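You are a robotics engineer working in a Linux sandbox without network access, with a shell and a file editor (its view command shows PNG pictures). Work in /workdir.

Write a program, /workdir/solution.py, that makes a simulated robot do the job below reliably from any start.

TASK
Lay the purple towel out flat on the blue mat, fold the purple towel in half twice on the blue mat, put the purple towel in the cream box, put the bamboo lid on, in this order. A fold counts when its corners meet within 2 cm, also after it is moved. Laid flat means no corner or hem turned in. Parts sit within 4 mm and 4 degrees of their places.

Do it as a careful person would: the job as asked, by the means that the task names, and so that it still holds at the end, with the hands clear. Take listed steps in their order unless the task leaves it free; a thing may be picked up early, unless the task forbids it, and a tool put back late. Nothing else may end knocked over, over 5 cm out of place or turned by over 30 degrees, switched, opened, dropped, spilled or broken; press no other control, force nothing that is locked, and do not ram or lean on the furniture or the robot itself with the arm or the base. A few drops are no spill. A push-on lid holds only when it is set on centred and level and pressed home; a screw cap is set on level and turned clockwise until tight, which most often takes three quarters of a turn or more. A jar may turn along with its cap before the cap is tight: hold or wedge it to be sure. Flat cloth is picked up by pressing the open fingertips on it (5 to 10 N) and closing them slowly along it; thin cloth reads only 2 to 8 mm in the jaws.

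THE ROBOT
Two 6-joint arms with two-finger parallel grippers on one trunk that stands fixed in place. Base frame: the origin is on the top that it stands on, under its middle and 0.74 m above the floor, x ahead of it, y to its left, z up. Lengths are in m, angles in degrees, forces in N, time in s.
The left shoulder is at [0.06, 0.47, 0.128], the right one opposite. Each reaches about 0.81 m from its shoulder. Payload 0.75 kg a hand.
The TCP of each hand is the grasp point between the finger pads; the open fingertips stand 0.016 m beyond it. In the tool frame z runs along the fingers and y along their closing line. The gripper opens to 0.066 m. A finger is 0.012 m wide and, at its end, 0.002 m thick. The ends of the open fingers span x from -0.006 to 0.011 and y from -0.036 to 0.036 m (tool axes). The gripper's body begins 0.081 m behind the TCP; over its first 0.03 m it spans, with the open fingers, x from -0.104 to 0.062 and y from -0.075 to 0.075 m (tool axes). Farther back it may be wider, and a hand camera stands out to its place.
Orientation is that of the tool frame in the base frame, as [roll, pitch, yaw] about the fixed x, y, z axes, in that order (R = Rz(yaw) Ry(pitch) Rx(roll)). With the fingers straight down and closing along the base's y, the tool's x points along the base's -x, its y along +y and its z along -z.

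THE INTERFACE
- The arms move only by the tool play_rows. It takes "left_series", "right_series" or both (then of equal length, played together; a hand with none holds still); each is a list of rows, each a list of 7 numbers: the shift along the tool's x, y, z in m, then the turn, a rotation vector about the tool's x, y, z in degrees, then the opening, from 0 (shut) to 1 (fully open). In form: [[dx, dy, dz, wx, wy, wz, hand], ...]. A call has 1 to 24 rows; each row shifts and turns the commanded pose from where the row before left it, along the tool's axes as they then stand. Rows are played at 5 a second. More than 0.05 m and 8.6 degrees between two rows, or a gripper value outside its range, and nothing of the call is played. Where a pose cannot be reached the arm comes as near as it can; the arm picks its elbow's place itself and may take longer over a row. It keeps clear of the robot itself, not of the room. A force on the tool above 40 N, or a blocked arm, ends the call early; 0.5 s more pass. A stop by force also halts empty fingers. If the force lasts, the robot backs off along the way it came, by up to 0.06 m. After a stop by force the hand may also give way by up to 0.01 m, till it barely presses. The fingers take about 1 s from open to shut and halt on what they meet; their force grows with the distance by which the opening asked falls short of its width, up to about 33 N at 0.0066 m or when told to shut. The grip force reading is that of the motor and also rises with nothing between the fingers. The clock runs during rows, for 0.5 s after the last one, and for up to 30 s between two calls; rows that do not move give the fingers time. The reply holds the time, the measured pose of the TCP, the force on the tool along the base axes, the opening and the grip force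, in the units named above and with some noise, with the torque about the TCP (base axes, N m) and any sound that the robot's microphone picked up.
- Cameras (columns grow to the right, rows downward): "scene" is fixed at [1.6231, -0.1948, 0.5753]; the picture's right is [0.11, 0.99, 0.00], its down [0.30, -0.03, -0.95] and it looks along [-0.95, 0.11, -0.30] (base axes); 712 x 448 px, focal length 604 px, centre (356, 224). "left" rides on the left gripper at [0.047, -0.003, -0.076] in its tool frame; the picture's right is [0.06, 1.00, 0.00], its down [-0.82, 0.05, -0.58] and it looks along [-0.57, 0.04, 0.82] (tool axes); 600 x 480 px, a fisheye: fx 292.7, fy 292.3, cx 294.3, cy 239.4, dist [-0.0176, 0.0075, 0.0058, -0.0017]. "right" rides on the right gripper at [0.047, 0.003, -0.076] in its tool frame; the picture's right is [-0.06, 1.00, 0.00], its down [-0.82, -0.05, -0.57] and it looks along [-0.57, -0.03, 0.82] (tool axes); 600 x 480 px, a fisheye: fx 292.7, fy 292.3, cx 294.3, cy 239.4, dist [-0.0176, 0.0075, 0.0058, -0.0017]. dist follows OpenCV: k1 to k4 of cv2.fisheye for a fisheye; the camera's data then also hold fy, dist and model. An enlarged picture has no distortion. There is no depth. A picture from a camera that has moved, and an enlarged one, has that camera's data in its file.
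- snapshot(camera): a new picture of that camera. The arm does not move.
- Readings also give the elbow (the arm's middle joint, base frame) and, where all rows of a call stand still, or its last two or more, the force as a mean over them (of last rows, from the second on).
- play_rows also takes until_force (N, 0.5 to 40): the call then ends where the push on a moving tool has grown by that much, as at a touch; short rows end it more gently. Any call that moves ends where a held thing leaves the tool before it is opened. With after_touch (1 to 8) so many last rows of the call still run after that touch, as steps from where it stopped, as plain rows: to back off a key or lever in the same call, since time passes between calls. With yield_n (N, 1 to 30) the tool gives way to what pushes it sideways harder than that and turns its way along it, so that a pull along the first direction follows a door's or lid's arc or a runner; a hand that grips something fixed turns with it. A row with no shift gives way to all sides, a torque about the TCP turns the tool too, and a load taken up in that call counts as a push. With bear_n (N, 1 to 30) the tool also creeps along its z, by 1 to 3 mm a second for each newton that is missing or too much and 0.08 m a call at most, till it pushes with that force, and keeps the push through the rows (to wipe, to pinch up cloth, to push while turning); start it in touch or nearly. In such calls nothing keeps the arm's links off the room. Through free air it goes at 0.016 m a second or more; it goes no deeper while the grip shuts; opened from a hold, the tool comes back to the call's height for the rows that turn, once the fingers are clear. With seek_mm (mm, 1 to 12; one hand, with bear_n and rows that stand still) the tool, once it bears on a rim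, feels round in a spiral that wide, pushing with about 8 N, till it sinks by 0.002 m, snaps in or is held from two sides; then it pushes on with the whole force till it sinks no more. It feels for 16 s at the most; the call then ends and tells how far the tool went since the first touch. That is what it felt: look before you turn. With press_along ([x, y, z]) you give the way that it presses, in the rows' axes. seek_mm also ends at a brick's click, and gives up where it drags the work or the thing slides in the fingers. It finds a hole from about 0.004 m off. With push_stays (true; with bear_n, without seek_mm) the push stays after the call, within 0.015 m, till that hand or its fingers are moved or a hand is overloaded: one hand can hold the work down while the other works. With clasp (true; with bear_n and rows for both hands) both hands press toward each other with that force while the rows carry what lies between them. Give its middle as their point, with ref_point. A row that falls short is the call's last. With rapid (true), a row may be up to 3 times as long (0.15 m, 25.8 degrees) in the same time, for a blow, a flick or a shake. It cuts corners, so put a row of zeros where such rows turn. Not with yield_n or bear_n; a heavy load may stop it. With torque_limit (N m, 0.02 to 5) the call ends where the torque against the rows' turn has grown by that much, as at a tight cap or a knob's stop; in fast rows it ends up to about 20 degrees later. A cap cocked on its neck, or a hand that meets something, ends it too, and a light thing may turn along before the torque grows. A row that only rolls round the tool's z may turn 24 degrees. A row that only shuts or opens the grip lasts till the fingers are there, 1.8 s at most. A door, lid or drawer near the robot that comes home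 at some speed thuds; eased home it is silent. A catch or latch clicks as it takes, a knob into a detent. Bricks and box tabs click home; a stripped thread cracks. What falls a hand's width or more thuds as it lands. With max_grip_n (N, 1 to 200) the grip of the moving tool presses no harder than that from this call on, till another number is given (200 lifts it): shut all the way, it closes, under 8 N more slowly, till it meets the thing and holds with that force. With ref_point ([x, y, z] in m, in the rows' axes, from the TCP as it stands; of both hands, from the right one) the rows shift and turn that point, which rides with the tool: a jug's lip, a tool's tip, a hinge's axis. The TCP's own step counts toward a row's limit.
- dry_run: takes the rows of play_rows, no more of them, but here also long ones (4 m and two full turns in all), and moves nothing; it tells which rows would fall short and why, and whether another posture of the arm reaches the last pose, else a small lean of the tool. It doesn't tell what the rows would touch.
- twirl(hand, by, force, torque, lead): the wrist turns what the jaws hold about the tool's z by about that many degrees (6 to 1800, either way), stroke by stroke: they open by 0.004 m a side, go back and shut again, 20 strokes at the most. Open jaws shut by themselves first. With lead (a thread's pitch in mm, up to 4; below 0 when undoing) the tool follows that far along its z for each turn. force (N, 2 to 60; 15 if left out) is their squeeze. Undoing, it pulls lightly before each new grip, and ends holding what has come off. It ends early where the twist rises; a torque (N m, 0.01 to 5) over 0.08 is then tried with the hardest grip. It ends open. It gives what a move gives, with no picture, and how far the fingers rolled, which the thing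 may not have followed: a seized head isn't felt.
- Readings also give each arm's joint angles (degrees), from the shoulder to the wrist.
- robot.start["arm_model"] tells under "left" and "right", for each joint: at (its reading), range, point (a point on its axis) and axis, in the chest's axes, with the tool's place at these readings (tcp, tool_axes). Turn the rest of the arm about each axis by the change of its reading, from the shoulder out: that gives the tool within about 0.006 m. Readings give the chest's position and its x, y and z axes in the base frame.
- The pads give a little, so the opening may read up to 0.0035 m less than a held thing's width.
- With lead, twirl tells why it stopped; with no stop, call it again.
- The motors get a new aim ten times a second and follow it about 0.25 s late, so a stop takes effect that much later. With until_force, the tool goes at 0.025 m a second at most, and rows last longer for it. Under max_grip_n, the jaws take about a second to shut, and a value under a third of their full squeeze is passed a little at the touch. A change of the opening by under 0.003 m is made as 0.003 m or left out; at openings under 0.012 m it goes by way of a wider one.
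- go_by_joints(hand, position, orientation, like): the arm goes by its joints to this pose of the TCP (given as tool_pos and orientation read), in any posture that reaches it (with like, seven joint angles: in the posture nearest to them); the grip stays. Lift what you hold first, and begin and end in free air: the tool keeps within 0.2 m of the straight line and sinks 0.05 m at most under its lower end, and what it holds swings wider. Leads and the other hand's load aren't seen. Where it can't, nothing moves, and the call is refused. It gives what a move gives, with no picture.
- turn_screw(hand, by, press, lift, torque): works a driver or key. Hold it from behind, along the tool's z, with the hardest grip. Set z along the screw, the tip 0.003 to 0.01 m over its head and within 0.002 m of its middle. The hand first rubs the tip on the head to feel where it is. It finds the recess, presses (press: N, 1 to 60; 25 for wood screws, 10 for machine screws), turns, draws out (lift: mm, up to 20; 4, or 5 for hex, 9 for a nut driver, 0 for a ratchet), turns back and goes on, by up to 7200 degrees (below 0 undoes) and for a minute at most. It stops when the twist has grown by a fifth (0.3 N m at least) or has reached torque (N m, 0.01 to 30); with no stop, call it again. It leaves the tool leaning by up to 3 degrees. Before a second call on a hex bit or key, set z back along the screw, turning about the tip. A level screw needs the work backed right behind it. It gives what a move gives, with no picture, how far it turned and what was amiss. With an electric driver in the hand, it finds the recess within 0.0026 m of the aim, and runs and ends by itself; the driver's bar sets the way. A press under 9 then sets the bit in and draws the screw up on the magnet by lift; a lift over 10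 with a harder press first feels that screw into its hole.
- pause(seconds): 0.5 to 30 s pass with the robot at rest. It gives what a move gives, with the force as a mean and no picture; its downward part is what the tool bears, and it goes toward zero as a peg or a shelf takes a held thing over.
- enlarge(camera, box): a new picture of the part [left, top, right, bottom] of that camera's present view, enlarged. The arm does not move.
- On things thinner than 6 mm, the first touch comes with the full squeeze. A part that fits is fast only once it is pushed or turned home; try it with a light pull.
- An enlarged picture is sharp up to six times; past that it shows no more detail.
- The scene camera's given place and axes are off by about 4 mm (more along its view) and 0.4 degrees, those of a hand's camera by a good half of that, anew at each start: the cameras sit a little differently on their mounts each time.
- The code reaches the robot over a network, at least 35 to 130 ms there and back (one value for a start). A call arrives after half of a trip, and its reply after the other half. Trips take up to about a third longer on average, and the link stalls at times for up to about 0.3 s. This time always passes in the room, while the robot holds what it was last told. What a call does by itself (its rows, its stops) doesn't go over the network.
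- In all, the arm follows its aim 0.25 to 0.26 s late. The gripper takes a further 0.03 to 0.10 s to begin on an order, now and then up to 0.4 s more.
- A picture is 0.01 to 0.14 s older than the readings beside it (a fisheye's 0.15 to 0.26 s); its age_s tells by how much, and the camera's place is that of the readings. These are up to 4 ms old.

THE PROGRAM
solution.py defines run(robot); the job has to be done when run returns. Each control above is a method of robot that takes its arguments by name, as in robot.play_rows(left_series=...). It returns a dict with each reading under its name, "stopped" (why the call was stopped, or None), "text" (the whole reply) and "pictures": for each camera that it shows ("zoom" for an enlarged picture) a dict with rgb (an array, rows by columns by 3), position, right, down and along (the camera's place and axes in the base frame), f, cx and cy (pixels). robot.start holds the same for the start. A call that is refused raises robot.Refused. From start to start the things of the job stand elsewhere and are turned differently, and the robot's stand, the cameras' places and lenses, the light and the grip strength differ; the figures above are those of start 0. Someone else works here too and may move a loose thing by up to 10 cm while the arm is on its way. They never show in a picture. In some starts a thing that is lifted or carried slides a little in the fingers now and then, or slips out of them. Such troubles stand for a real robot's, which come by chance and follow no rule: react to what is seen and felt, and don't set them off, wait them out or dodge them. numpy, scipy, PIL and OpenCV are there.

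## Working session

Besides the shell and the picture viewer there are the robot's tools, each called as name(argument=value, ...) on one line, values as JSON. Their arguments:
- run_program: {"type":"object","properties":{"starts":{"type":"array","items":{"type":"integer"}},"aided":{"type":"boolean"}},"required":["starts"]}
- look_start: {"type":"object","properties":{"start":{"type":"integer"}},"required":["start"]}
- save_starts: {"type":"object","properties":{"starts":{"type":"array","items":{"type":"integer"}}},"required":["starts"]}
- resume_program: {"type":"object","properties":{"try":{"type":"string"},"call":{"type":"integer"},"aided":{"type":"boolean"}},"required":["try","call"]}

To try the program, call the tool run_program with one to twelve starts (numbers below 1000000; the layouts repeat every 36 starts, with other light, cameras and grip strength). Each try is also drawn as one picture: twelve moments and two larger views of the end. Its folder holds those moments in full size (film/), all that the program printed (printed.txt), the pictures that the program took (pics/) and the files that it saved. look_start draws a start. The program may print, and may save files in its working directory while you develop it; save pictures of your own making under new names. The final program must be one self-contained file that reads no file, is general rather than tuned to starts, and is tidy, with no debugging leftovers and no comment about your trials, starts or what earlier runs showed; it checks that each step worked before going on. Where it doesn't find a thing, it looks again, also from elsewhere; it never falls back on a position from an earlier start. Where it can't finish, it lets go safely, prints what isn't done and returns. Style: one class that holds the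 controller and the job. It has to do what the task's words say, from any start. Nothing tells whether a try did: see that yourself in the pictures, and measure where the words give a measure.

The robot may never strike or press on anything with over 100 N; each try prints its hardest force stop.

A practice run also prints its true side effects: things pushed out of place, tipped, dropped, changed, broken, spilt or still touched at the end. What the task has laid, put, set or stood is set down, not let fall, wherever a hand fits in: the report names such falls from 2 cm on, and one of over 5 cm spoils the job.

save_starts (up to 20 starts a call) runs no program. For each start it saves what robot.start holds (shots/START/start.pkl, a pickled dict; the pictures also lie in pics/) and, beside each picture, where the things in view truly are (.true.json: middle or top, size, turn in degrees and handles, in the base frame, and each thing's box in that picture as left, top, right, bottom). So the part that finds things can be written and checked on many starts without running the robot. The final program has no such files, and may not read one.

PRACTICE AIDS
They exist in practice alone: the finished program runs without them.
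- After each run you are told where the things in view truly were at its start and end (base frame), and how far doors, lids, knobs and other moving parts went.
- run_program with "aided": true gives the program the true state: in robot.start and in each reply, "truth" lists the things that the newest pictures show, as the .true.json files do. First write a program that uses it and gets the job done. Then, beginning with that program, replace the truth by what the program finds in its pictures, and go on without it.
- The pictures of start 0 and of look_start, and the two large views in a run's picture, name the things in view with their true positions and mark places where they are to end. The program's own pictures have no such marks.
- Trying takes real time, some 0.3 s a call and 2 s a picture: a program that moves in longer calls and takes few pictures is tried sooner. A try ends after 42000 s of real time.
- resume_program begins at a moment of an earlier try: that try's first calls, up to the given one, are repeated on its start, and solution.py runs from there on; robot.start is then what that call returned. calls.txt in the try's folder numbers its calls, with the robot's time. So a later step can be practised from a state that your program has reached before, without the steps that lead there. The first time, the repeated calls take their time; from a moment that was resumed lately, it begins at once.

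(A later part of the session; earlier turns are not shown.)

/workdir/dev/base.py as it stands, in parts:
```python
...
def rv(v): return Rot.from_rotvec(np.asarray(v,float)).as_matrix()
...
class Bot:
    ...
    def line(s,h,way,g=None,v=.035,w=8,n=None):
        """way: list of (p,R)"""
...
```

```bash
cd /workdir; ls -la --time-style=full-iso runs/004_start*/{solution.py,log.pkl,film.png}; head -22 runs/004_start3/printed.txt | cut -c1-260; python3 -c "
exec(open('dev/base.py').read())
for s in (0,3):
  for e in pickle.load(open(f'runs/004_start{s}/log.pkl','rb')):
    if e[0]=='snap': continue
    r,c,kw=e
    h='left' if r['t']<29 else 'right'
    R=Rot.from_euler('xyz',r[h+'_orientation'],degrees=True).as_matrix()
    print(s,h,c[h][0],(r[h+'_tool_pos']-c[h][0])*1000,np.degrees(Rot.from_matrix(R@c[h][1].T).as_rotvec()).round(1),r[h+'_contact_force'],r[h+'_moment'])
"
```

```text
-rw-r--r-- 1 agent agent  1352962 1970-01-01 00:00:00.000000000 +0000 runs/004_start0/film.png
-rw-r--r-- 1 agent agent 17416034 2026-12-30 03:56:36.347688245 +0000 runs/004_start0/log.pkl
-rw-r--r-- 1 agent agent     5844 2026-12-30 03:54:18.386526453 +0000 runs/004_start0/solution.py
-rw-r--r-- 1 agent agent  1313295 1970-01-01 00:00:00.000000000 +0000 runs/004_start3/film.png
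-rw-r--r-- 1 agent agent 17396777 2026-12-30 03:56:32.639688245 +0000 runs/004_start3/log.pkl
-rw-r--r-- 1 agent agent     5844 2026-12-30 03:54:18.242977597 +0000 runs/004_start3/solution.py
-rw-r--r-- 1 agent agent  1471056 1970-01-01 00:00:00.000000000 +0000 runs/004_start5/film.png
-rw-r--r-- 1 agent agent 17377709 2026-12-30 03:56:24.615688245 +0000 runs/004_start5/log.pkl
-rw-r--r-- 1 agent agent     5844 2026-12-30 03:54:15.610852264 +0000 runs/004_start5/solution.py
(array([-50.0316,   6.0055,  81.9851,  -0.0287,  93.2132, -49.7267]), np.float64(0.4942800953944744)) [50.0, 6.1, 0.0, 82.0, 0.0, 93.2, 49.7]
(array([-36.3721,   1.6317,  89.3983,  -0.0624,  90.4108, -36.1634]), np.float64(0.4705933327596441)) [-36.3, 1.7, 0.0, 89.3, -0.1, 90.4, -36.2]
#1  w6 t 2.7 | r [0.33, -0.3532, 0.2511] [-179.8, -1.3, 179.9] F[-6.1, -3.6, -4.6] o0.066 g0.1 
(array([-53.0047,  21.0738,  56.6723,   0.    , 102.254 , -53.0047]), np.float64(0.5590474040723202))
#2  w2 t 3.9 | l [0.3348, 0.1084, 0.2483] [179.0, -0.7, 179.7] F[-7.6, 9.5, -7.2] o0.066 g0.0 
None
#4  w3 t 5.2 | l [0.3852, 0.1025, 0.2474] [179.6, -9.5, -179.9] F[-11.2, 11.1, -10.2] o0.066 g0.1 
    ['left hand out of reach, approached as far as the arm can: row 2 (row 2: joint 5 at its end (1 is at the shoulder); short by 0.02 m and 4.0 degrees)']
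(array([-40.0303,  28.6202,  73.4187,   0.    ,  77.9611, -40.0303]), np.float64(0.5190703227887336))
#6  w4 t 7.1 | l [0.4073, 0.1525, 0.0961] [178.6, 8.7, 178.8] F[7.6, -8.8, -0.9] o0.066 g0.0 
(array([-56.4695,  33.0471,  75.7605,   0.    ,  71.1924, -56.4695]), np.float64(0.5125758480459258))
#8  w3 t 8.9 | l [0.3184, 0.063, 0.0321] [178.7, 9.4, 179.4] F[-5.6, 9.0, 1.0] o0.066 g0.0 
(array([-56.4695,  33.0471,  75.7605,   0.    ,  71.1924,  33.5305]), np.float64(0.5125758480459258))
#10  w6 t 12.1 | l [0.3196, 0.0607, 0.0321] [170.0, -1.0, 90.7] F[-0.6, 3.9, -0.1] o0.066 g0.0 
(array([-59.486 ,  43.2646,  59.7136, -11.5534,  60.1216,  34.7938]), np.float64(0.5526511373007266))
#12  w2 t 13.7 | l [0.3191, -0.0573, 0.0289] [169.7, 17.6, 86.8] F[-5.3, 12.2, 1.0] o0.066 g0.0 
(array([ -48.8785,   12.5548,   88.5432,    0.    ,   78.902 , -138.8785]), np.float64(0.47342792482066365))
#14  w8 t 19.1 | l [0.3006, 0.1538, 0.1299] [-169.8, 1.1, -91.0] F[5.2, -8.0, -0.5] o0.066 g0.1 
(array([-60.9454,  11.7688, 114.9623,   0.    ,  53.2689, -60.9454]), np.float64(0.37450500664210085))
#16  w5 t 22.3 | l [0.2305, 0.1549, 0.017] [-179.1, 10.9, -177.5] F[-2.8, 2.0, 35.4] o0.066 g0.3 
(array([-51.6943,  45.1958,  59.0109,   1.9787,  60.9055,  -7.4306]), np.float64(0.5541637301138382))
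#18  w2 t 23.5 | l [0.2384, 0.1466, 0.0188] [177.8, 11.2, 171.6] F[-13.8, 20.7, 23.5] o0.0634 g0.1 stopped in row 2 (left hand): the force on the tool passed its limit at 61 N (the readings are from after the stop); the commanded pose is now the measured one
0 left [0.3472 0.2334 0.2306] [0.  0.3 0. ] [ 0.8  0.8 -0.2] [-0.9, 1.2, -1.3] [-0.11, -0.01, 0.06]
0 left [0.335 0.155 0.25 ] [-1.4  2.7 -3.3] [ 1.1  0.8 -0.5] [-6.5, 8.5, -4.6] [-0.05, -0.09, -0.11]
0 left [0.435 0.155 0.25 ] [-27.6   0.8  -2.5] [ 0.9 -4.5  0. ] [-11.5, 9.5, -7.6] [-0.02, -0.09, 0.05]
0 left [0.435 0.205 0.1  ] [-15.1  -3.1  -6.6] [ 1.  -3.4 -0.7] [8.1, -6.5, -0.5] [-0.01, 0.07, -0.1]
0 left [0.335 0.105 0.05 ] [-8.3  2.  -7.2] [ 0.6 -4.6 -0.3] [-0.5, 2.7, 1.3] [0.04, 0.11, -0.06]
0 left [0.335 0.105 0.05 ] [-7.3  2.6 -8.7] [ 0.6 -4.9  0.6] [1.8, -3.5, 1.6] [0.09, 0.02, 0.07]
0 left [ 0.335 -0.015  0.05 ] [-10.    9.1 -12.7] [ 1.7 -4.3  0.2] [-4.9, 8.4, 0.8] [0.13, 0.03, 0.05]
0 left [0.335 0.205 0.15 ] [-16.2  -2.5 -11.4] [ 0.7 -4.4 -1. ] [6.3, -7.1, 0.2] [-0.03, -0.13, -0.12]
0 left [0.235 0.205 0.03 ] [ -2.    1.7 -11.2] [ 0.1 -5.1  0.8] [3.1, -0.1, 10.2] [-0.17, 0.23, 0.14]
0 left [0.435 0.055 0.03 ] [-188.9  135.8  -10.3] [ 5.7  7.9 36.6] [4.5, -7.6, -0.4] [0.13, 0.05, -0.09]
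0 left [0.385 0.205 0.3  ] [-2.   3.2 -1.8] [0.1 0.6 0.5] [-10.0, 7.0, -6.4] [-0.05, -0.02, 0.13]
0 left [0.33 0.4  0.25] [-0.9  1.4 -1.2] [-0.3  0.7 -0.5] [6.1, -1.8, 3.4] [0.05, 0.04, -0.09]
0 right [ 0.3  -0.05  0.25] [ 3.7 -0.9 -1.8] [-1.1  1.3 -0.7] [-6.6, -12.0, -7.5] [0.02, -0.04, -0.08]
0 right [ 0.3  -0.02  0.12] [ 4.  -1.5  5.5] [-0.6  0.7 -0.3] [0.9, 1.8, 2.7] [-0.05, 0.1, 0.08]
0 right [0.3  0.   0.09] [ 2.2 -4.9 -1.8] [-1.4  1.2 -0.9] [-5.6, -11.2, -0.3] [-0.07, 0.03, -0.08]
0 right [0.3  0.1  0.05] [ 2.5 -5.  -1.2] [-1.5  1.2 -0.7] [-2.2, -4.3, 2.5] [-0.16, 0.02, -0.02]
0 right [ 0.45 -0.    0.09] [-3.7 -1.8 -6.9] [-1.3  1.7  0.4] [-10.3, -15.1, -1.7] [0.11, 0.04, 0.1]
0 right [0.42 0.05 0.04] [ -3.3  -1.1 -12. ] [-1.9  1.7 -0.4] [4.5, 9.1, -0.3] [-0.17, 0.04, -0.04]
0 right [0.3  0.05 0.25] [  6.9   0.2 -17.2] [-2.4  1.7 -0.7] [-1.8, -4.2, -5.4] [0.04, -0.07, -0.09]
0 right [ 0.36 -0.25  0.25] [ 5.2  2.8 -1.5] [-0.8  1.3  0.4] [7.4, 5.7, 3.7] [0.07, -0.09, 0.08]
0 right [ 0.328 -0.491  0.217] [2.7 2.2 3.6] [ 0.1  1.4 -0.2] [6.0, 0.4, 2.7] [0.04, 0.08, -0.09]
0 right [ 0.288 -0.491  0.077] [-0.9  2.4  7.4] [ 0.1  0.7 -0.1] [1.7, 0.4, 3.7] [0.03, 0.03, -0.09]
3 left [0.3083 0.1736 0.2306] [ 0.3 -0.3 -0.2] [ 0.8  0.7 -0.3] [0.5, -0.6, -0.3] [-0.11, -0.01, 0.01]
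3 left [0.335 0.105 0.25 ] [-0.2  3.4 -1.7] [ 1.   0.7 -0.3] [-7.6, 9.5, -7.2] [-0.07, 0.02, -0.15]
3 left [0.435 0.105 0.25 ] [-49.8  -2.5  -2.6] [  0.4 -10.5  -0. ] [-11.2, 11.1, -10.2] [-0.97, -0.92, 0.2]
3 left [0.435 0.155 0.1  ] [-27.7  -2.5  -3.9] [ 1.3 -8.7 -1.1] [7.6, -8.8, -0.9] [-0.01, 0.07, -0.09]
3 left [0.335 0.055 0.05 ] [-16.6   8.  -17.9] [ 1.2 -9.4 -0.5] [-5.6, 9.0, 1.0] [0.06, 0.12, -0.04]
3 left [0.335 0.055 0.05 ] [-15.4   5.7 -17.9] [  1.1 -10.    0.6] [-0.6, 3.9, -0.1] [-0.11, 0.03, 0.1]
3 left [ 0.335 -0.065  0.05 ] [-15.9   7.7 -21.1] [ 2.1 -9.8  0.1] [-5.3, 12.2, 1.0] [0.13, 0.0, 0.07]
3 left [0.335 0.155 0.15 ] [-34.4  -1.2 -20.1] [  1.  -10.2  -1.1] [5.2, -8.0, -0.5] [-0.03, -0.1, -0.15]
3 left [0.235 0.155 0.03 ] [ -4.5  -0.1 -13. ] [ -0.7 -10.9   2.4] [-2.8, 2.0, 35.4] [1.06, 0.52, 0.89]
3 left [0.435 0.005 0.03 ] [-196.6  141.6  -11.2] [ 3.7  2.5 37.1] [-13.8, 20.7, 23.5] [-0.56, 0.39, -0.63]
3 left [0.385 0.155 0.3  ] [-9.5 27.6 -2.5] [-2.2  0.4  5.5] [-10.0, 9.3, -7.8] [0.05, -0.03, 0.14]
3 left [0.33 0.4  0.25] [-25.1  20.  -11.9] [-2.7  0.6  5.1] [6.2, -1.9, 3.9] [0.07, 0.08, 0.07]
3 right [ 0.3  -0.05  0.25] [ 3.4 -2.4  0.6] [-1.1  0.8 -0.6] [-8.4, -13.6, -8.5] [0.09, -0.09, -0.1]
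3 right [ 0.3  -0.02  0.12] [ 5.1 -3.2  5.3] [-0.2  0.4  0. ] [1.7, 1.7, 3.5] [-0.05, 0.11, 0.07]
3 right [0.3  0.   0.09] [ 3.5 -6.4 -0.7] [-1.1  0.9 -1.1] [-6.3, -12.5, -1.4] [0.02, -0.03, -0.08]
3 right [0.3  0.1  0.05] [ 3.9 -6.3 -1. ] [-1.5  0.8 -0.6] [-3.0, -5.9, 1.7] [-0.08, 0.05, -0.04]
3 right [ 0.45 -0.    0.09] [-2.3 -2.9 -4.8] [-0.9  1.2  0.4] [-11.0, -15.0, -1.3] [0.04, 0.02, 0.05]
3 right [0.42 0.05 0.04] [ -2.6  -2.9 -11.9] [-1.4  1.3 -0.2] [3.9, 7.7, -1.9] [0.04, 0.02, -0.04]
3 right [0.3  0.05 0.25] [  6.3  -1.8 -18.7] [-2.3  1.6 -0.7] [0.4, -1.1, -5.7] [0.04, -0.03, -0.13]
3 right [ 0.36 -0.25  0.25] [ 5.3  0.5 -2.8] [-0.6  1.2  0.6] [8.0, 6.1, 2.5] [0.06, -0.08, 0.08]
3 right [ 0.352 -0.527  0.217] [3.  1.  2.9] [ 0.6  0.6 -0.3] [1.7, 0.1, 2.4] [0.06, 0.11, -0.09]
3 right [ 0.312 -0.527  0.077] [0.5 1.1 7.1] [ 0.5  0.3 -0.1] [1.9, 1.0, 2.5] [0.04, 0.06, -0.13]
```

```bash
cd /workdir; cat > dev/cam.py <<'EOF'
import numpy as np, cv2
class Cam:
    def __init__(s,pic):
        s.rgb=pic['rgb']; s.p=np.array(pic['position'],float)
        A=np.array([pic['right'],pic['down'],pic['along']],float).T
        u,_,vt=np.linalg.svd(A); s.R=u@vt
        s.f=np.array([pic['f'],pic.get('fy',pic['f'])]); s.c=np.array([pic['cx'],pic['cy']])
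        s.k=np.array(pic['dist']) if pic.get('model')=='fisheye' else None
    def project(s,P):
        q=(np.asarray(P,float)-s.p)@s.R
        if s.k is None: return q[...,:2]/np.maximum(q[...,2:],1e-6)*s.f+s.c
        r=np.hypot(q[...,0],q[...,1])+1e-12; t=np.arctan2(r,q[...,2]); t2=np.minimum(t*t,2.5)
        d=t*(1+t2*(s.k[0]+t2*(s.k[1]+t2*(s.k[2]+t2*s.k[3]))))
        return q[...,:2]*(d/r)[...,None]*s.f+s.c
    def ray(s,uv):
        x=(np.asarray(uv,float)-s.c)/s.f
        if s.k is None: q=np.concatenate([x,np.ones_like(x[...,:1])],-1)
        else:
            d=np.linalg.norm(x,axis=-1)+1e-12; t=d.copy()
            for _ in range(5):
                t2=t*t; t=d/(1+t2*(s.k[0]+t2*(s.k[1]+t2*(s.k[2]+t2*s.k[3]))))
            q=np.concatenate([x*(np.sin(t)/d)[...,None],np.cos(t)[...,None]],-1)
        return q@s.R.T
    def hit(s,uv,z=0.):
        d=s.ray(uv); return s.p+d*((z-s.p[2])/np.minimum(d[...,2:],-1e-6))
    def top(s,x0,x1,y0,y1,res=.001,z=0.,img=None):
        X,Y=np.meshgrid(np.arange(x0,x1,res),np.arange(y0,y1,res),indexing='ij')
        uv=s.project(np.stack([X,Y,np.full_like(X,z)],-1)).astype(np.float32)
        return cv2.remap(s.rgb if img is None else img,uv[...,0],uv[...,1],cv2.INTER_LINEAR)
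def sheet(ims,cols,path,scale=1):
    ims=[i if i.ndim==3 else np.dstack([i]*3) for i in ims]
    H=max(i.shape[0] for i in ims);W=max(i.shape[1] for i in ims)
    ims=[np.pad(i,((0,H-i.shape[0]+2),(0,W-i.shape[1]+2),(0,0))) for i in ims]
    while len(ims)%cols: ims.append(np.zeros_like(ims[0]))
    o=np.vstack([np.hstack(ims[i:i+cols]) for i in range(0,len(ims),cols)])
    if scale!=1: o=cv2.resize(o,None,fx=scale,fy=scale,interpolation=cv2.INTER_AREA if scale<1 else cv2.INTER_CUBIC)
    cv2.imwrite(path,o[...,::-1])
EOF
python3 -c "
exec(open('dev/cam.py').read())
import pickle
L=[e for e in pickle.load(open('runs/004_start0/log.pkl','rb')) if e[0]=='snap']
ims=[]
for i in (0,2,3,6,10,16):
    c=Cam(L[i][3]); t=c.top(.1,.6,-.2,.42)
    cv2.rectangle(t,(int((0.105-.23+.2)*1000),50),(int((0.105+.23+.2)*1000),420),(255,0,0),1)
    ims.append(t)
sheet(ims,3,'view/a.png',.85)
sheet([L[i][3]['rgb'] for i in (17,18,19)],3,'view/b.png')
"
```

```text
(no output)
```

View /workdir/view/a.png

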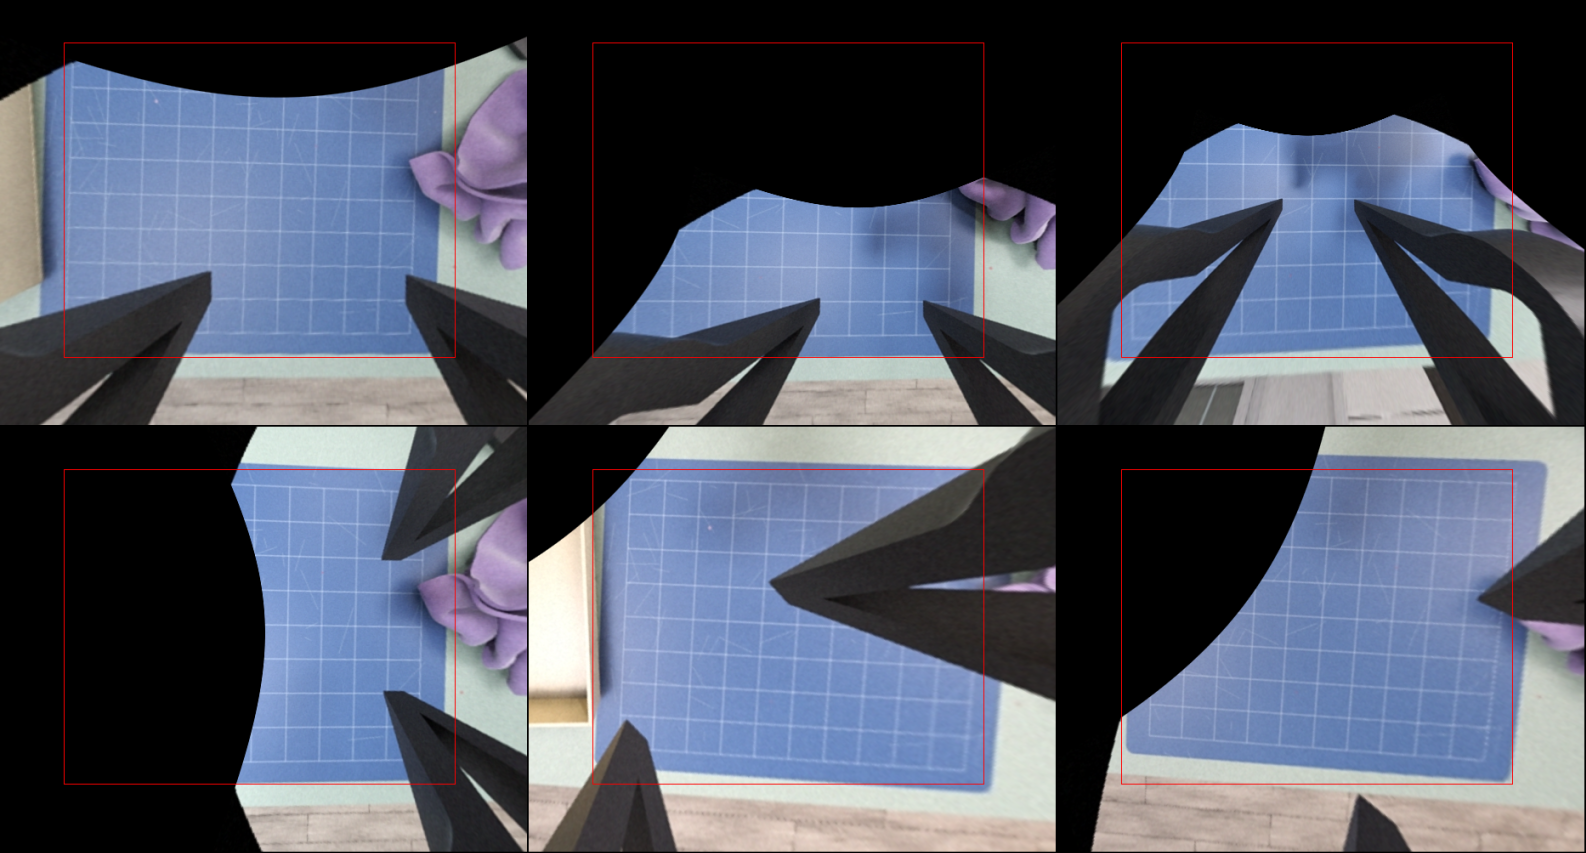

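View /workdir/view/b.png

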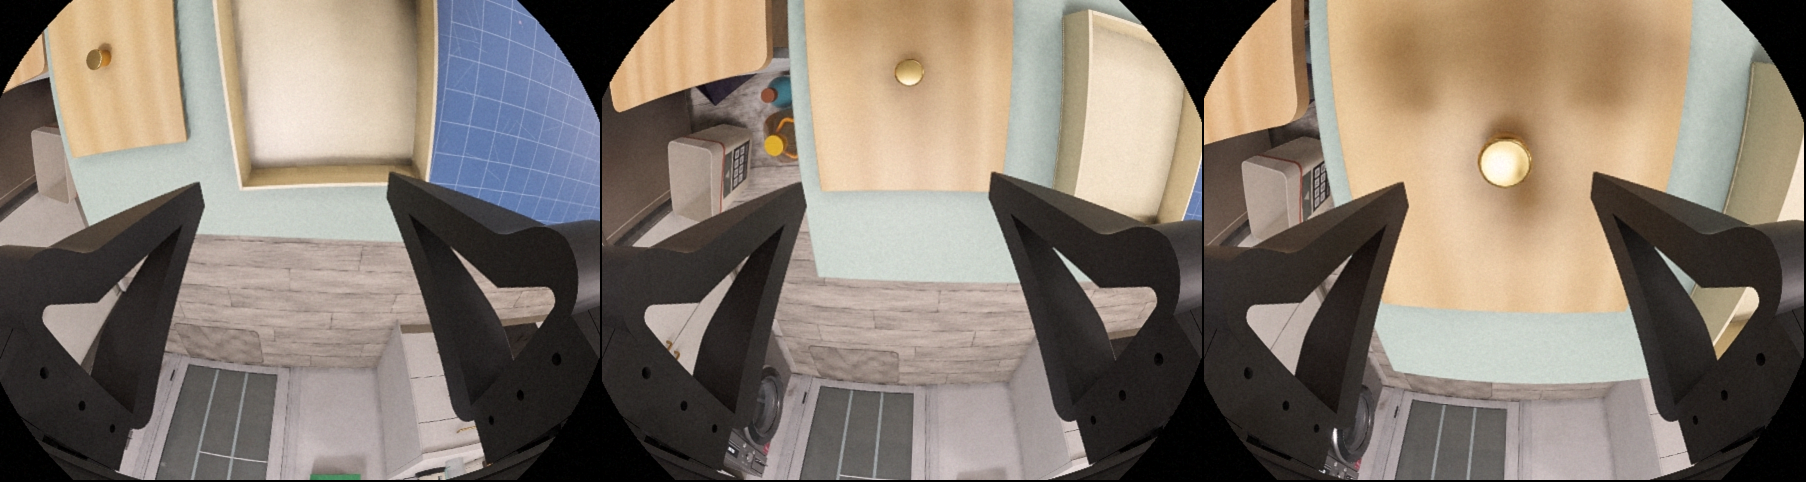

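```bash
cd /workdir; cat > dev/colstat.py <<'EOF'
exec(open('dev/cam.py').read())
import pickle,json,os
def truth(i):
    T={}
    for c in ('scene','left','right'):
        for t in json.load(open(f'shots/{i}/pics/000_{c}.true.json'))['things']:
            T[t['name']+('T' if 'top' in t else '')]=t
    return T
def uv(rgb):
    l=np.log(rgb.astype(np.float32)+4); return np.stack([l[...,0]-l[...,1],l[...,2]-l[...,1]],-1)
plot=np.full((700,700,3),255,np.uint8)
ims=[]
for i in sorted(map(int,os.listdir('shots'))):
    d=pickle.load(open(f'shots/{i}/start.pkl','rb'));T=truth(i)
    m=np.array(T['blue matT']['top']);out=[]
    for cn in ('scene','left'):
        c=Cam(d['pictures'][cn]); U=uv(cv2.GaussianBlur(c.rgb,(0,0),2))
        for name,P,col in (('tw',np.array(T['purple towel']['centre'])+[0,0,.02],(160,0,200)),('mat',m+[0,.05,0],(0,0,255)),('tab',m+[.135,.27,0] if cn=='left' else m+[-.23,0.1,0],(0,160,0)),('box',np.array(T['cream box']['centre']),(150,150,0)),('lid',np.array(T['bamboo lid']['centre'])+[.05,.05,0],(255,120,0))):
            if cn=='left' and name in('box','lid'): continue
            q=c.project(P).astype(int)
            if 0<=q[0]<U.shape[1] and 0<=q[1]<U.shape[0]:
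                a=U[q[1],q[0]]; cv2.circle(plot,(int(350+a[0]*400),int(350-a[1]*400)),3,col,-1 if cn=='left' else 1)
    if i<12: ims.append(cv2.resize(d['pictures']['left']['rgb'],None,fx=.6,fy=.6,interpolation=cv2.INTER_AREA))
for k in np.arange(-.8,.81,.2):
    cv2.line(plot,(int(350+k*400),0),(int(350+k*400),700),(0,0,0) if abs(k)<.01 else (220,220,220));cv2.line(plot,(0,int(350+k*400)),(700,int(350+k*400)),(0,0,0) if abs(k)<.01 else (220,220,220))
sheet([plot],1,'view/a.png'); sheet(ims,4,'view/b.png')
EOF
python3 dev/colstat.py
```

```text
(no output)
```

View /workdir/view/a.png

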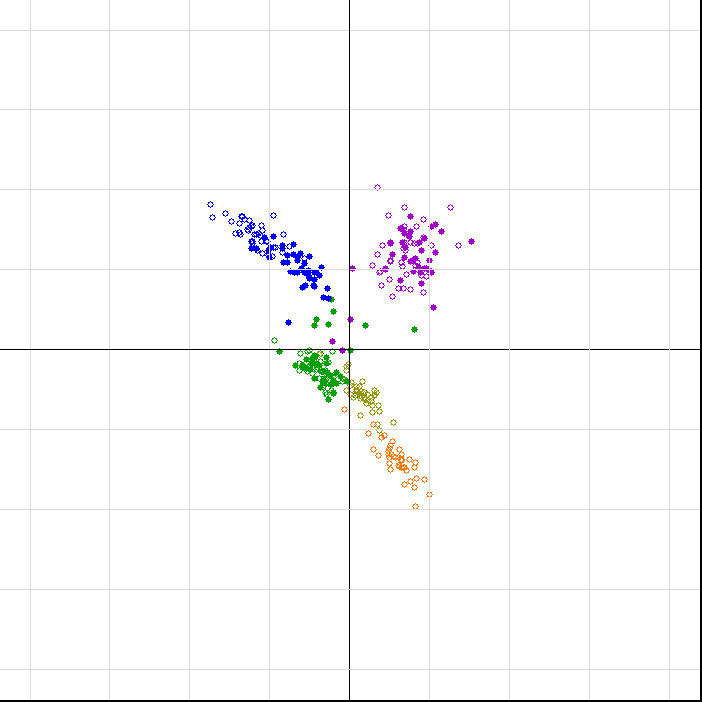

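View /workdir/view/b.png

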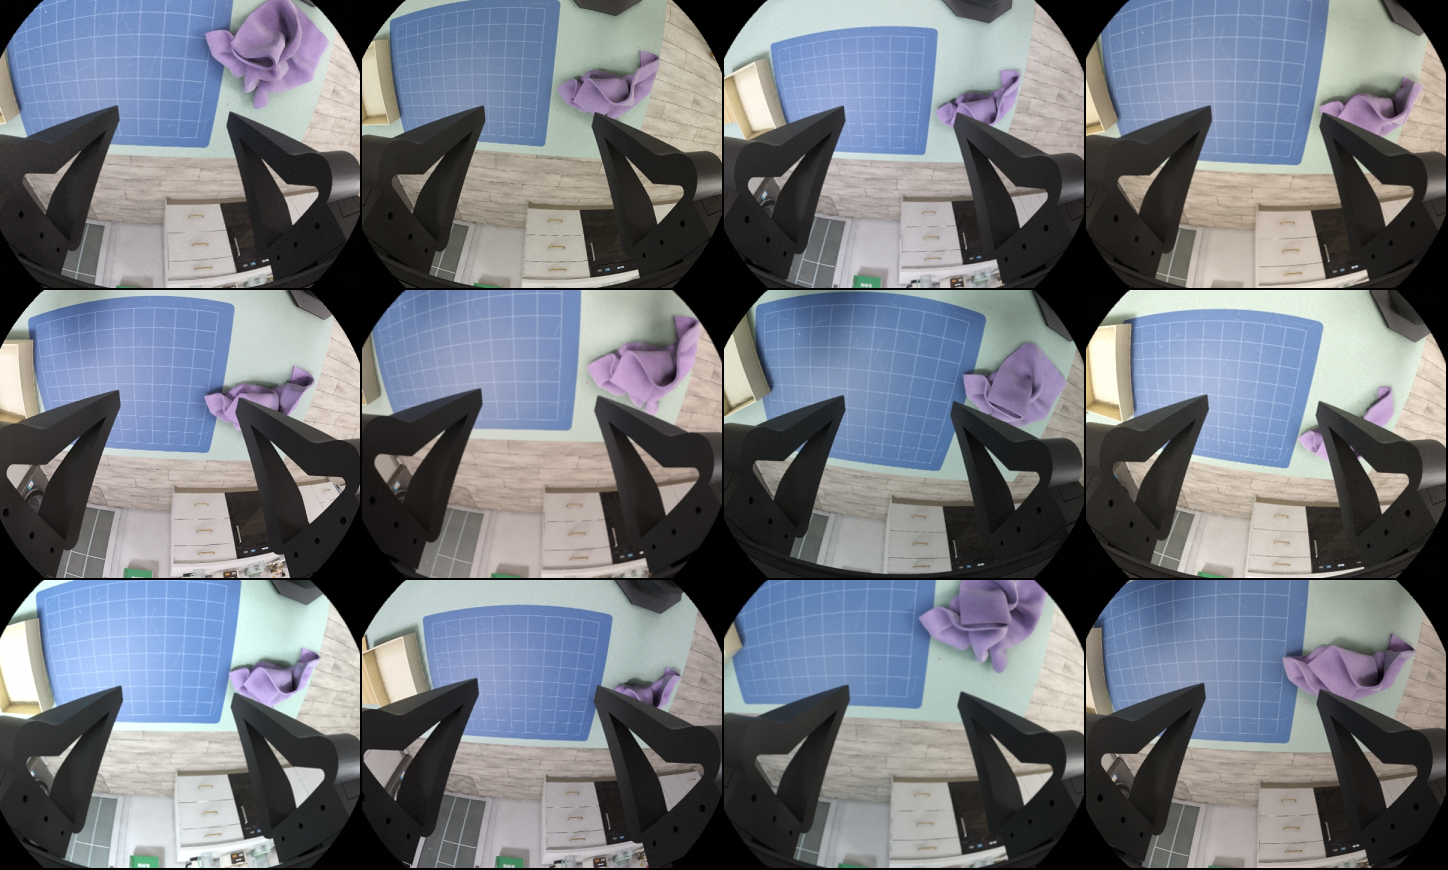

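```bash
cd /workdir; cat > dev/fit0.py <<'EOF'
exec(open('dev/cam.py').read()); exec(open('dev/base.py').read())
from scipy.optimize import least_squares
def chroma(rgb,s=1.):
    l=np.log(cv2.GaussianBlur(rgb.astype(np.float32),(0,0),s)+4); return l[...,0]-l[...,1],l[...,2]-l[...,1],l[...,1]
def feats(c):
    u,v,g=chroma(c.rgb)
    lit=g>np.log(55)
    blue=(v-u>.16)&(u<.15*v+0.0)&(v>.06)&lit
    green=(u<-.015)&(v-u<.14)&(v<.04)&(g>np.log(90))
    k=lambda n:np.ones((n,n),np.uint8)
    blue=cv2.morphologyEx(blue.astype(np.uint8),cv2.MORPH_CLOSE,k(3)); blue=cv2.morphologyEx(blue,cv2.MORPH_OPEN,k(5))
    green=cv2.morphologyEx(green.astype(np.uint8),cv2.MORPH_OPEN,k(3))
    G=cv2.GaussianBlur(c.rgb[...,1].astype(np.float32)+c.rgb[...,0],(0,0),1.)
    gx,gy=cv2.Sobel(G,-1,1,0)/8,cv2.Sobel(G,-1,0,1)/8
    near=(cv2.dilate(blue,k(7))>0)&(cv2.dilate(green,k(7))>0)
    def peaks(resp,nx,ny,ok):
        ys,xs=np.nonzero(ok); nx,ny=nx[ys,xs],ny[ys,xs]
        f=lambda s:cv2.remap(resp,(xs+s*nx).astype(np.float32)[:,None][:32000],(ys+s*ny).astype(np.float32)[:,None][:32000],cv2.INTER_LINEAR)[:,0]
        xs,ys,nx,ny=xs[:32000],ys[:32000],nx[:32000],ny[:32000]
        a,b,d=f(-1),resp[ys,xs],f(1); m=(b>=a)&(b>d); t=.5*(a-d)/np.minimum(a-2*b+d,-1e-6)
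        return np.c_[xs+t*nx,ys+t*ny][m],np.c_[nx,ny][m]
    mag=np.hypot(gx,gy)+1e-6
    E=peaks(mag,gx/mag,gy/mag,near&(mag>8))
    G=cv2.GaussianBlur(np.log(c.rgb[...,1].astype(np.float32)+c.rgb[...,0]+8),(0,0),1.4)
    a,b,d=cv2.Sobel(G,-1,2,0)/4,cv2.Sobel(G,-1,1,1)/4,cv2.Sobel(G,-1,0,2)/4
    lam=-((a+d)/2-np.hypot((a-d)/2,b)); th=.5*np.arctan2(-2*b,d-a)
    L=peaks(lam,np.cos(th),np.sin(th),(cv2.erode(blue,k(7))>0)&(lam>.008))
    return E,L,blue,green
def fit(c,m,cell=(.04,.04),free=False):
    E,L,blue,green=feats(c)
    p0,R0=c.p.copy(),c.R.copy()
    def loc(F):
        r=c.ray(F[0])@R0; r2=c.ray(F[0]+np.c_[-F[1][:,1],F[1][:,0]])@R0
        P=c.hit(F[0]); ok=(abs(P[:,0]-m[0])<.25)&(abs(P[:,1]-m[1])<.3)
        t=c.hit(F[0]+np.c_[-F[1][:,1],F[1][:,0]])-P; ax=(abs(t[:,0])>abs(t[:,1])).astype(int)
        ok&=np.max(abs(t),1)>.96*np.linalg.norm(t,axis=1)
        n=c.hit(F[0]+F[1])-P; sc=abs(n[np.arange(len(n)),ax])+1e-5
        return r[ok],ax[ok],sc[ok]
    e,l=loc(E),loc(L); half=np.array([.185,.23])
    def res(x,useL):
        R=rv(x[3:6])@R0;p=p0+x[:3]; out=[]
        for F,kind in ((e,0),(l,1))[:1+useL]:
            d=F[0]@R.T;P=p+d*(-p[2]/d[:,2:])-m; a=P[np.arange(len(P)),F[1]]
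            ce=(np.array(cell)+(x[6:8] if free else 0))[F[1]]
            out.append((abs(a)-half[F[1]] if kind==0 else a-np.round(a/ce)*ce)/F[2])
        return np.concatenate(out+[x[:3]/.005,x[3:6]/.03,x[6:]/.01])
    x=np.zeros(8)
    x=least_squares(res,x,args=(0,),loss='soft_l1',f_scale=2,x_scale=.01).x
    x=least_squares(res,x,args=(1,),loss='cauchy',f_scale=3,x_scale=.01).x
    s=least_squares(res,x,args=(1,),loss='cauchy',f_scale=.7,x_scale=.01);x=s.x
    c.p=p0+x[:3];c.R=rv(x[3:6])@R0
    return x,len(e[0]),len(l[0]),np.median(abs(s.fun)),np.mean(abs(s.fun)<1),p0,R0
if __name__=='__main__':
  ims=[]
  for s,m in ((0,[.335,.105,0]),(3,[.335,.055,0]),(5,[.335,.105,0])):
    for i,e in enumerate([e for e in pickle.load(open(f'runs/004_start{s}/log.pkl','rb')) if e[0]=='snap'][:18]):
        c=Cam(e[3]);h=e[1];r=e[5]
        x,ne,nl,med,fr,p0,R0=fit(c,np.array(m),free=True)
        tcp=np.array(r[h+'_tool_pos']); t2=c.p+c.R@R0.T@(tcp-p0)
        print(s,i,h,tcp,'dtcp',((t2-tcp)*1000).round(1),'rot',np.degrees(x[3:6]).round(1),'cell',(x[6:]*1000).round(2),ne,nl,round(med,2),round(fr,2),np.round(r[h+'_joint angles']).astype(int))
        if s==0 and i in (0,2,3,6,10,16):
            t=c.top(.1,.6,-.2,.42);cv2.rectangle(t,(int((0.105-.23+.2)*1000),50),(int((0.105+.23+.2)*1000),420),(255,0,0),1);ims.append(t)
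  sheet(ims,3,'view/a.png',.85)
EOF
python3 dev/fit0.py
```

```text
0 0 left [0.3336 0.1577 0.2467] dtcp [-0.2  5.1 -0.2] rot [ 2.3 -0.6  1.8] cell [-0.13 -0.08] 476 4979 0.17 0.88 [49 12  0 70  0 99 48]
0 1 left [0.4074 0.1558 0.2475] dtcp [-0.9  4.1 -0. ] rot [ 2.8 -0.1  1.9] cell [-0.1  -0.03] 529 4990 0.16 0.88 [ 38  39   0  29  11 125  44]
0 2 left [0.4199 0.2019 0.0934] dtcp [ 151.5  135.4 -164.9] rot [ 0. -0.  0.] cell [-34.56 -54.37] 366 3870 0.0 1.0 [38 20  0 89 -3 69 38]
0 3 left [0.3267 0.107  0.0428] dtcp [ 245.9  230.4 -113.6] rot [ 0. -0.  0.] cell [-45.44 -72.86] 409 5545 0.0 1.0 [56 24  0 93 -5 61 57]
0 4 left [0.3277 0.1076 0.0413] dtcp [ 201.8 -279.7 -116.5] rot [-0. -0. -0.] cell [-40.34 -78.33] 388 6230 0.0 1.0 [ 56  24   0  93  -5  60 -32]
0 5 left [ 0.325  -0.0059  0.0373] dtcp [ 202.  -187.8  -93.9] rot [-0. -0.  0.] cell [-132.5   17.5] 355 4516 0.0 1.0 [ 59  32   0  82   8  48 -36]
0 6 left [0.3188 0.2025 0.1386] dtcp [100.   -9.  -47.5] rot [-0.2 23.2  3.4] cell [-17.16 -10.83] 618 4072 3.68 0.27 [ 48   3   0 104  -4  71 138]
0 7 left [0.233  0.2067 0.0188] dtcp [-29.7 131.  -89.3] rot [0. 0. 0.] cell [-3.  6.] 475 5203 0.0 1.0 [ 60   5   0 128  -6  45  65]
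0 8 left [0.2461 0.1908 0.0197] dtcp [-41.9 139.4 -90.2] rot [-0. -0. -0.] cell [21.67  6.  ] 444 4965 0.0 1.0 [ 59   8   0 123  -7  47  56]
0 9 left [0.383  0.2082 0.2982] dtcp [ 1.4  3.6 -0.4] rot [ 2.3 -0.4  2.3] cell [-0.06 -0.03] 831 4566 0.14 0.95 [ 39  24   0  43  -1 124  -6]
0 10 right [ 0.3037 -0.0509  0.2482] dtcp [ 1.2 -0.3  0. ] rot [-2.  -2.2  2.5] cell [0.03 0.07] 815 4683 0.14 0.9 [ 60  31   0  41   1 110  15]
0 11 right [ 0.304  -0.0215  0.1255] dtcp [2.6 0.4 2.2] rot [-2.1 -2.3  4. ] cell [0.01 0.12] 493 5171 0.18 0.86 [61 33  0 61  0 87 62]
0 12 right [ 0.3022 -0.0049  0.0882] dtcp [ 0.9  2.2 -0. ] rot [-1.8 -2.3  3.7] cell [-0.02  0.03] 591 6334 0.16 0.88 [ 62  38   0  59   0  84 -27]
0 13 right [0.3025 0.095  0.0488] dtcp [-82.6  81.4 -41.6] rot [ -4.1 -17.1  -1.3] cell [  0.23 -17.91] 300 4179 4.26 0.27 [ 63  44   0  59  13  56 -31]
0 14 right [ 0.4463 -0.0018  0.0831] dtcp [ 146.7 -125.9 -133.6] rot [-0. -0. -0.] cell [-44.62 -49.58] 528 2903 0.0 1.0 [ 57  48   0  45 -21  75  59]
0 15 right [0.4167 0.0489 0.028 ] dtcp [ 154.8 -116.8  -72.1] rot [-0. -0. -0.] cell [-56.82 -97.5 ] 371 3903 0.0 1.0 [56 45  0 64 -4 44  9]
0 16 right [0.3069 0.0502 0.2328] dtcp [ 0.9  2.9 -0.7] rot [-2.3 -3.3  2.6] cell [-0.01 -0.09] 689 4451 0.12 0.96 [65 32  0 46 -2 81  6]Traceback (most recent call last):
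  File "/workdir/dev/fit0.py", line 58, in <module>
    x,ne,nl,med,fr,p0,R0=fit(c,np.array(m),free=True)
                         ~~~^^^^^^^^^^^^^^^^^^^^^^^^^
  File "/workdir/dev/fit0.py", line 30, in fit
    E,L,blue,green=feats(c)
                   ~~~~~^^^
  File "/workdir/dev/fit0.py", line 23, in feats
    E=peaks(mag,gx/mag,gy/mag,near&(mag>8))
  File "/workdir/dev/fit0.py", line 20, in peaks
    a,b,d=f(-1),resp[ys,xs],f(1); m=(b>=a)&(b>d); t=.5*(a-d)/np.minimum(a-2*b+d,-1e-6)
          ~^^^^
  File "/workdir/dev/fit0.py", line 18, in <lambda>
    f=lambda s:cv2.remap(resp,(xs+s*nx).astype(np.float32)[:,None][:32000],(ys+s*ny).astype(np.float32)[:,None][:32000],cv2.INTER_LINEAR)[:,0]
               ~~~~~~~~~^^^^^^^^^^^^^^^^^^^^^^^^^^^^^^^^^^^^^^^^^^^^^^^^^^^^^^^^^^^^^^^^^^^^^^^^^^^^^^^^^^^^^^^^^^^^^^^^^^^^^^^^^^^^^^^^^
cv2.error: OpenCV(4.12.0) /io/opencv/modules/imgproc/src/imgwarp.cpp:1703: error: (-215:Assertion failed) !_map1.empty() in function 'remap'
```

```bash
cd /workdir; cat > dev/awb.py <<'EOF'
exec(open('dev/cam.py').read())
import pickle
np.set_printoptions(precision=2,suppress=True,linewidth=200)
for s in (0,5):
  for i,e in enumerate([e for e in pickle.load(open(f'runs/004_start{s}/log.pkl','rb')) if e[0]=='snap']):
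    rgb=cv2.GaussianBlur(e[3]['rgb'].astype(np.float32),(0,0),1.5); l=np.log(rgb+4);u=l[...,0]-l[...,1];v=l[...,2]-l[...,1]
    g=(u<-.03)&(v-u<.12)&(rgb[...,1]>110); g[330:]=0
    f=rgb[330:400,520:560].reshape(-1,3).mean(0)
    if i%2==0 or i>16: print(s,i,e[1],g.sum(),np.median(rgb[g],0),np.array([np.median(u[g]),np.median(v[g])]),f)
EOF
python3 dev/awb.py
```

```text
0 0 left 16227 [182.15 196.2  190.39] [-0.07 -0.03] [33.19 32.03 32.09]
0 2 left 20508 [191.84 206.75 200.36] [-0.07 -0.03] [36.88 36.76 37.09]
0 4 left 2614 [190.73 206.38 200.65] [-0.08 -0.03] [31.58 32.81 36.08]
0 6 left 28425 [203.6  218.69 211.28] [-0.07 -0.03] [44.15 44.04 46.79]
0 8 left 2789 [182.95 198.79 192.11] [-0.08 -0.03] [32.13 34.44 38.73]
0 10 right 16217 [212.88 220.72 212.38] [-0.03 -0.04] [50.51 45.97 44.09]
0 12 right 12482 [176.15 183.77 174.58] [-0.04 -0.05] [41.13 40.73 42.69]
0 14 right 13852 [195.71 203.49 195.68] [-0.04 -0.04] [29.17 27.33 27.2 ]
0 16 right 12622 [191.25 198.37 189.67] [-0.03 -0.05] [47.76 43.52 42.26]
0 17 right 15129 [195.95 202.91 195.28] [-0.04 -0.04] [30.93 27.81 25.9 ]
0 18 right 18005 [190.82 198.24 190.96] [-0.04 -0.04] [36.79 32.22 30.56]
0 19 right 18630 [188.23 196.46 188.13] [-0.04 -0.04] [47.01 40.93 34.88]
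5 0 left 16489 [189.37 197.92 186.53] [-0.04 -0.06] [61.15 56.65 54.17]
5 2 left 13512 [171.48 179.91 169.53] [-0.04 -0.06] [57.29 53.84 52.11]
5 4 left 1656 [182.25 188.31 177.5 ] [-0.03 -0.06] [46.24 45.01 46.21]
5 6 left 13644 [166.9  173.9  163.95] [-0.04 -0.06] [39.15 37.22 38.28]
5 8 left 3421 [196.39 203.58 192.4 ] [-0.03 -0.06] [35.21 35.79 39.99]
5 10 right 23487 [207.8  226.61 226.8 ] [-0.1 -0. ] [60.08 60.35 60.15]
5 12 right 8465 [163.86 186.71 184.48] [-0.12 -0.01] [57.26 64.34 68.7 ]
5 14 right 8552 [192.94 201.46 207.35] [-0.08  0.01] [54.42 57.27 60.05]
5 16 right 7735 [159.17 175.6  174.86] [-0.11 -0.  ] [55.2  56.35 58.55]
5 17 right 20955 [223.53 246.55 249.7 ] [-0.1   0.01] [39.12 38.88 37.69]
5 18 right 25569 [210.11 230.93 233.26] [-0.1   0.01] [59.9  60.13 60.84]
5 19 right 10469 [208.12 229.8  226.64] [-0.1  0. ] [64.28 64.67 64.45]
```

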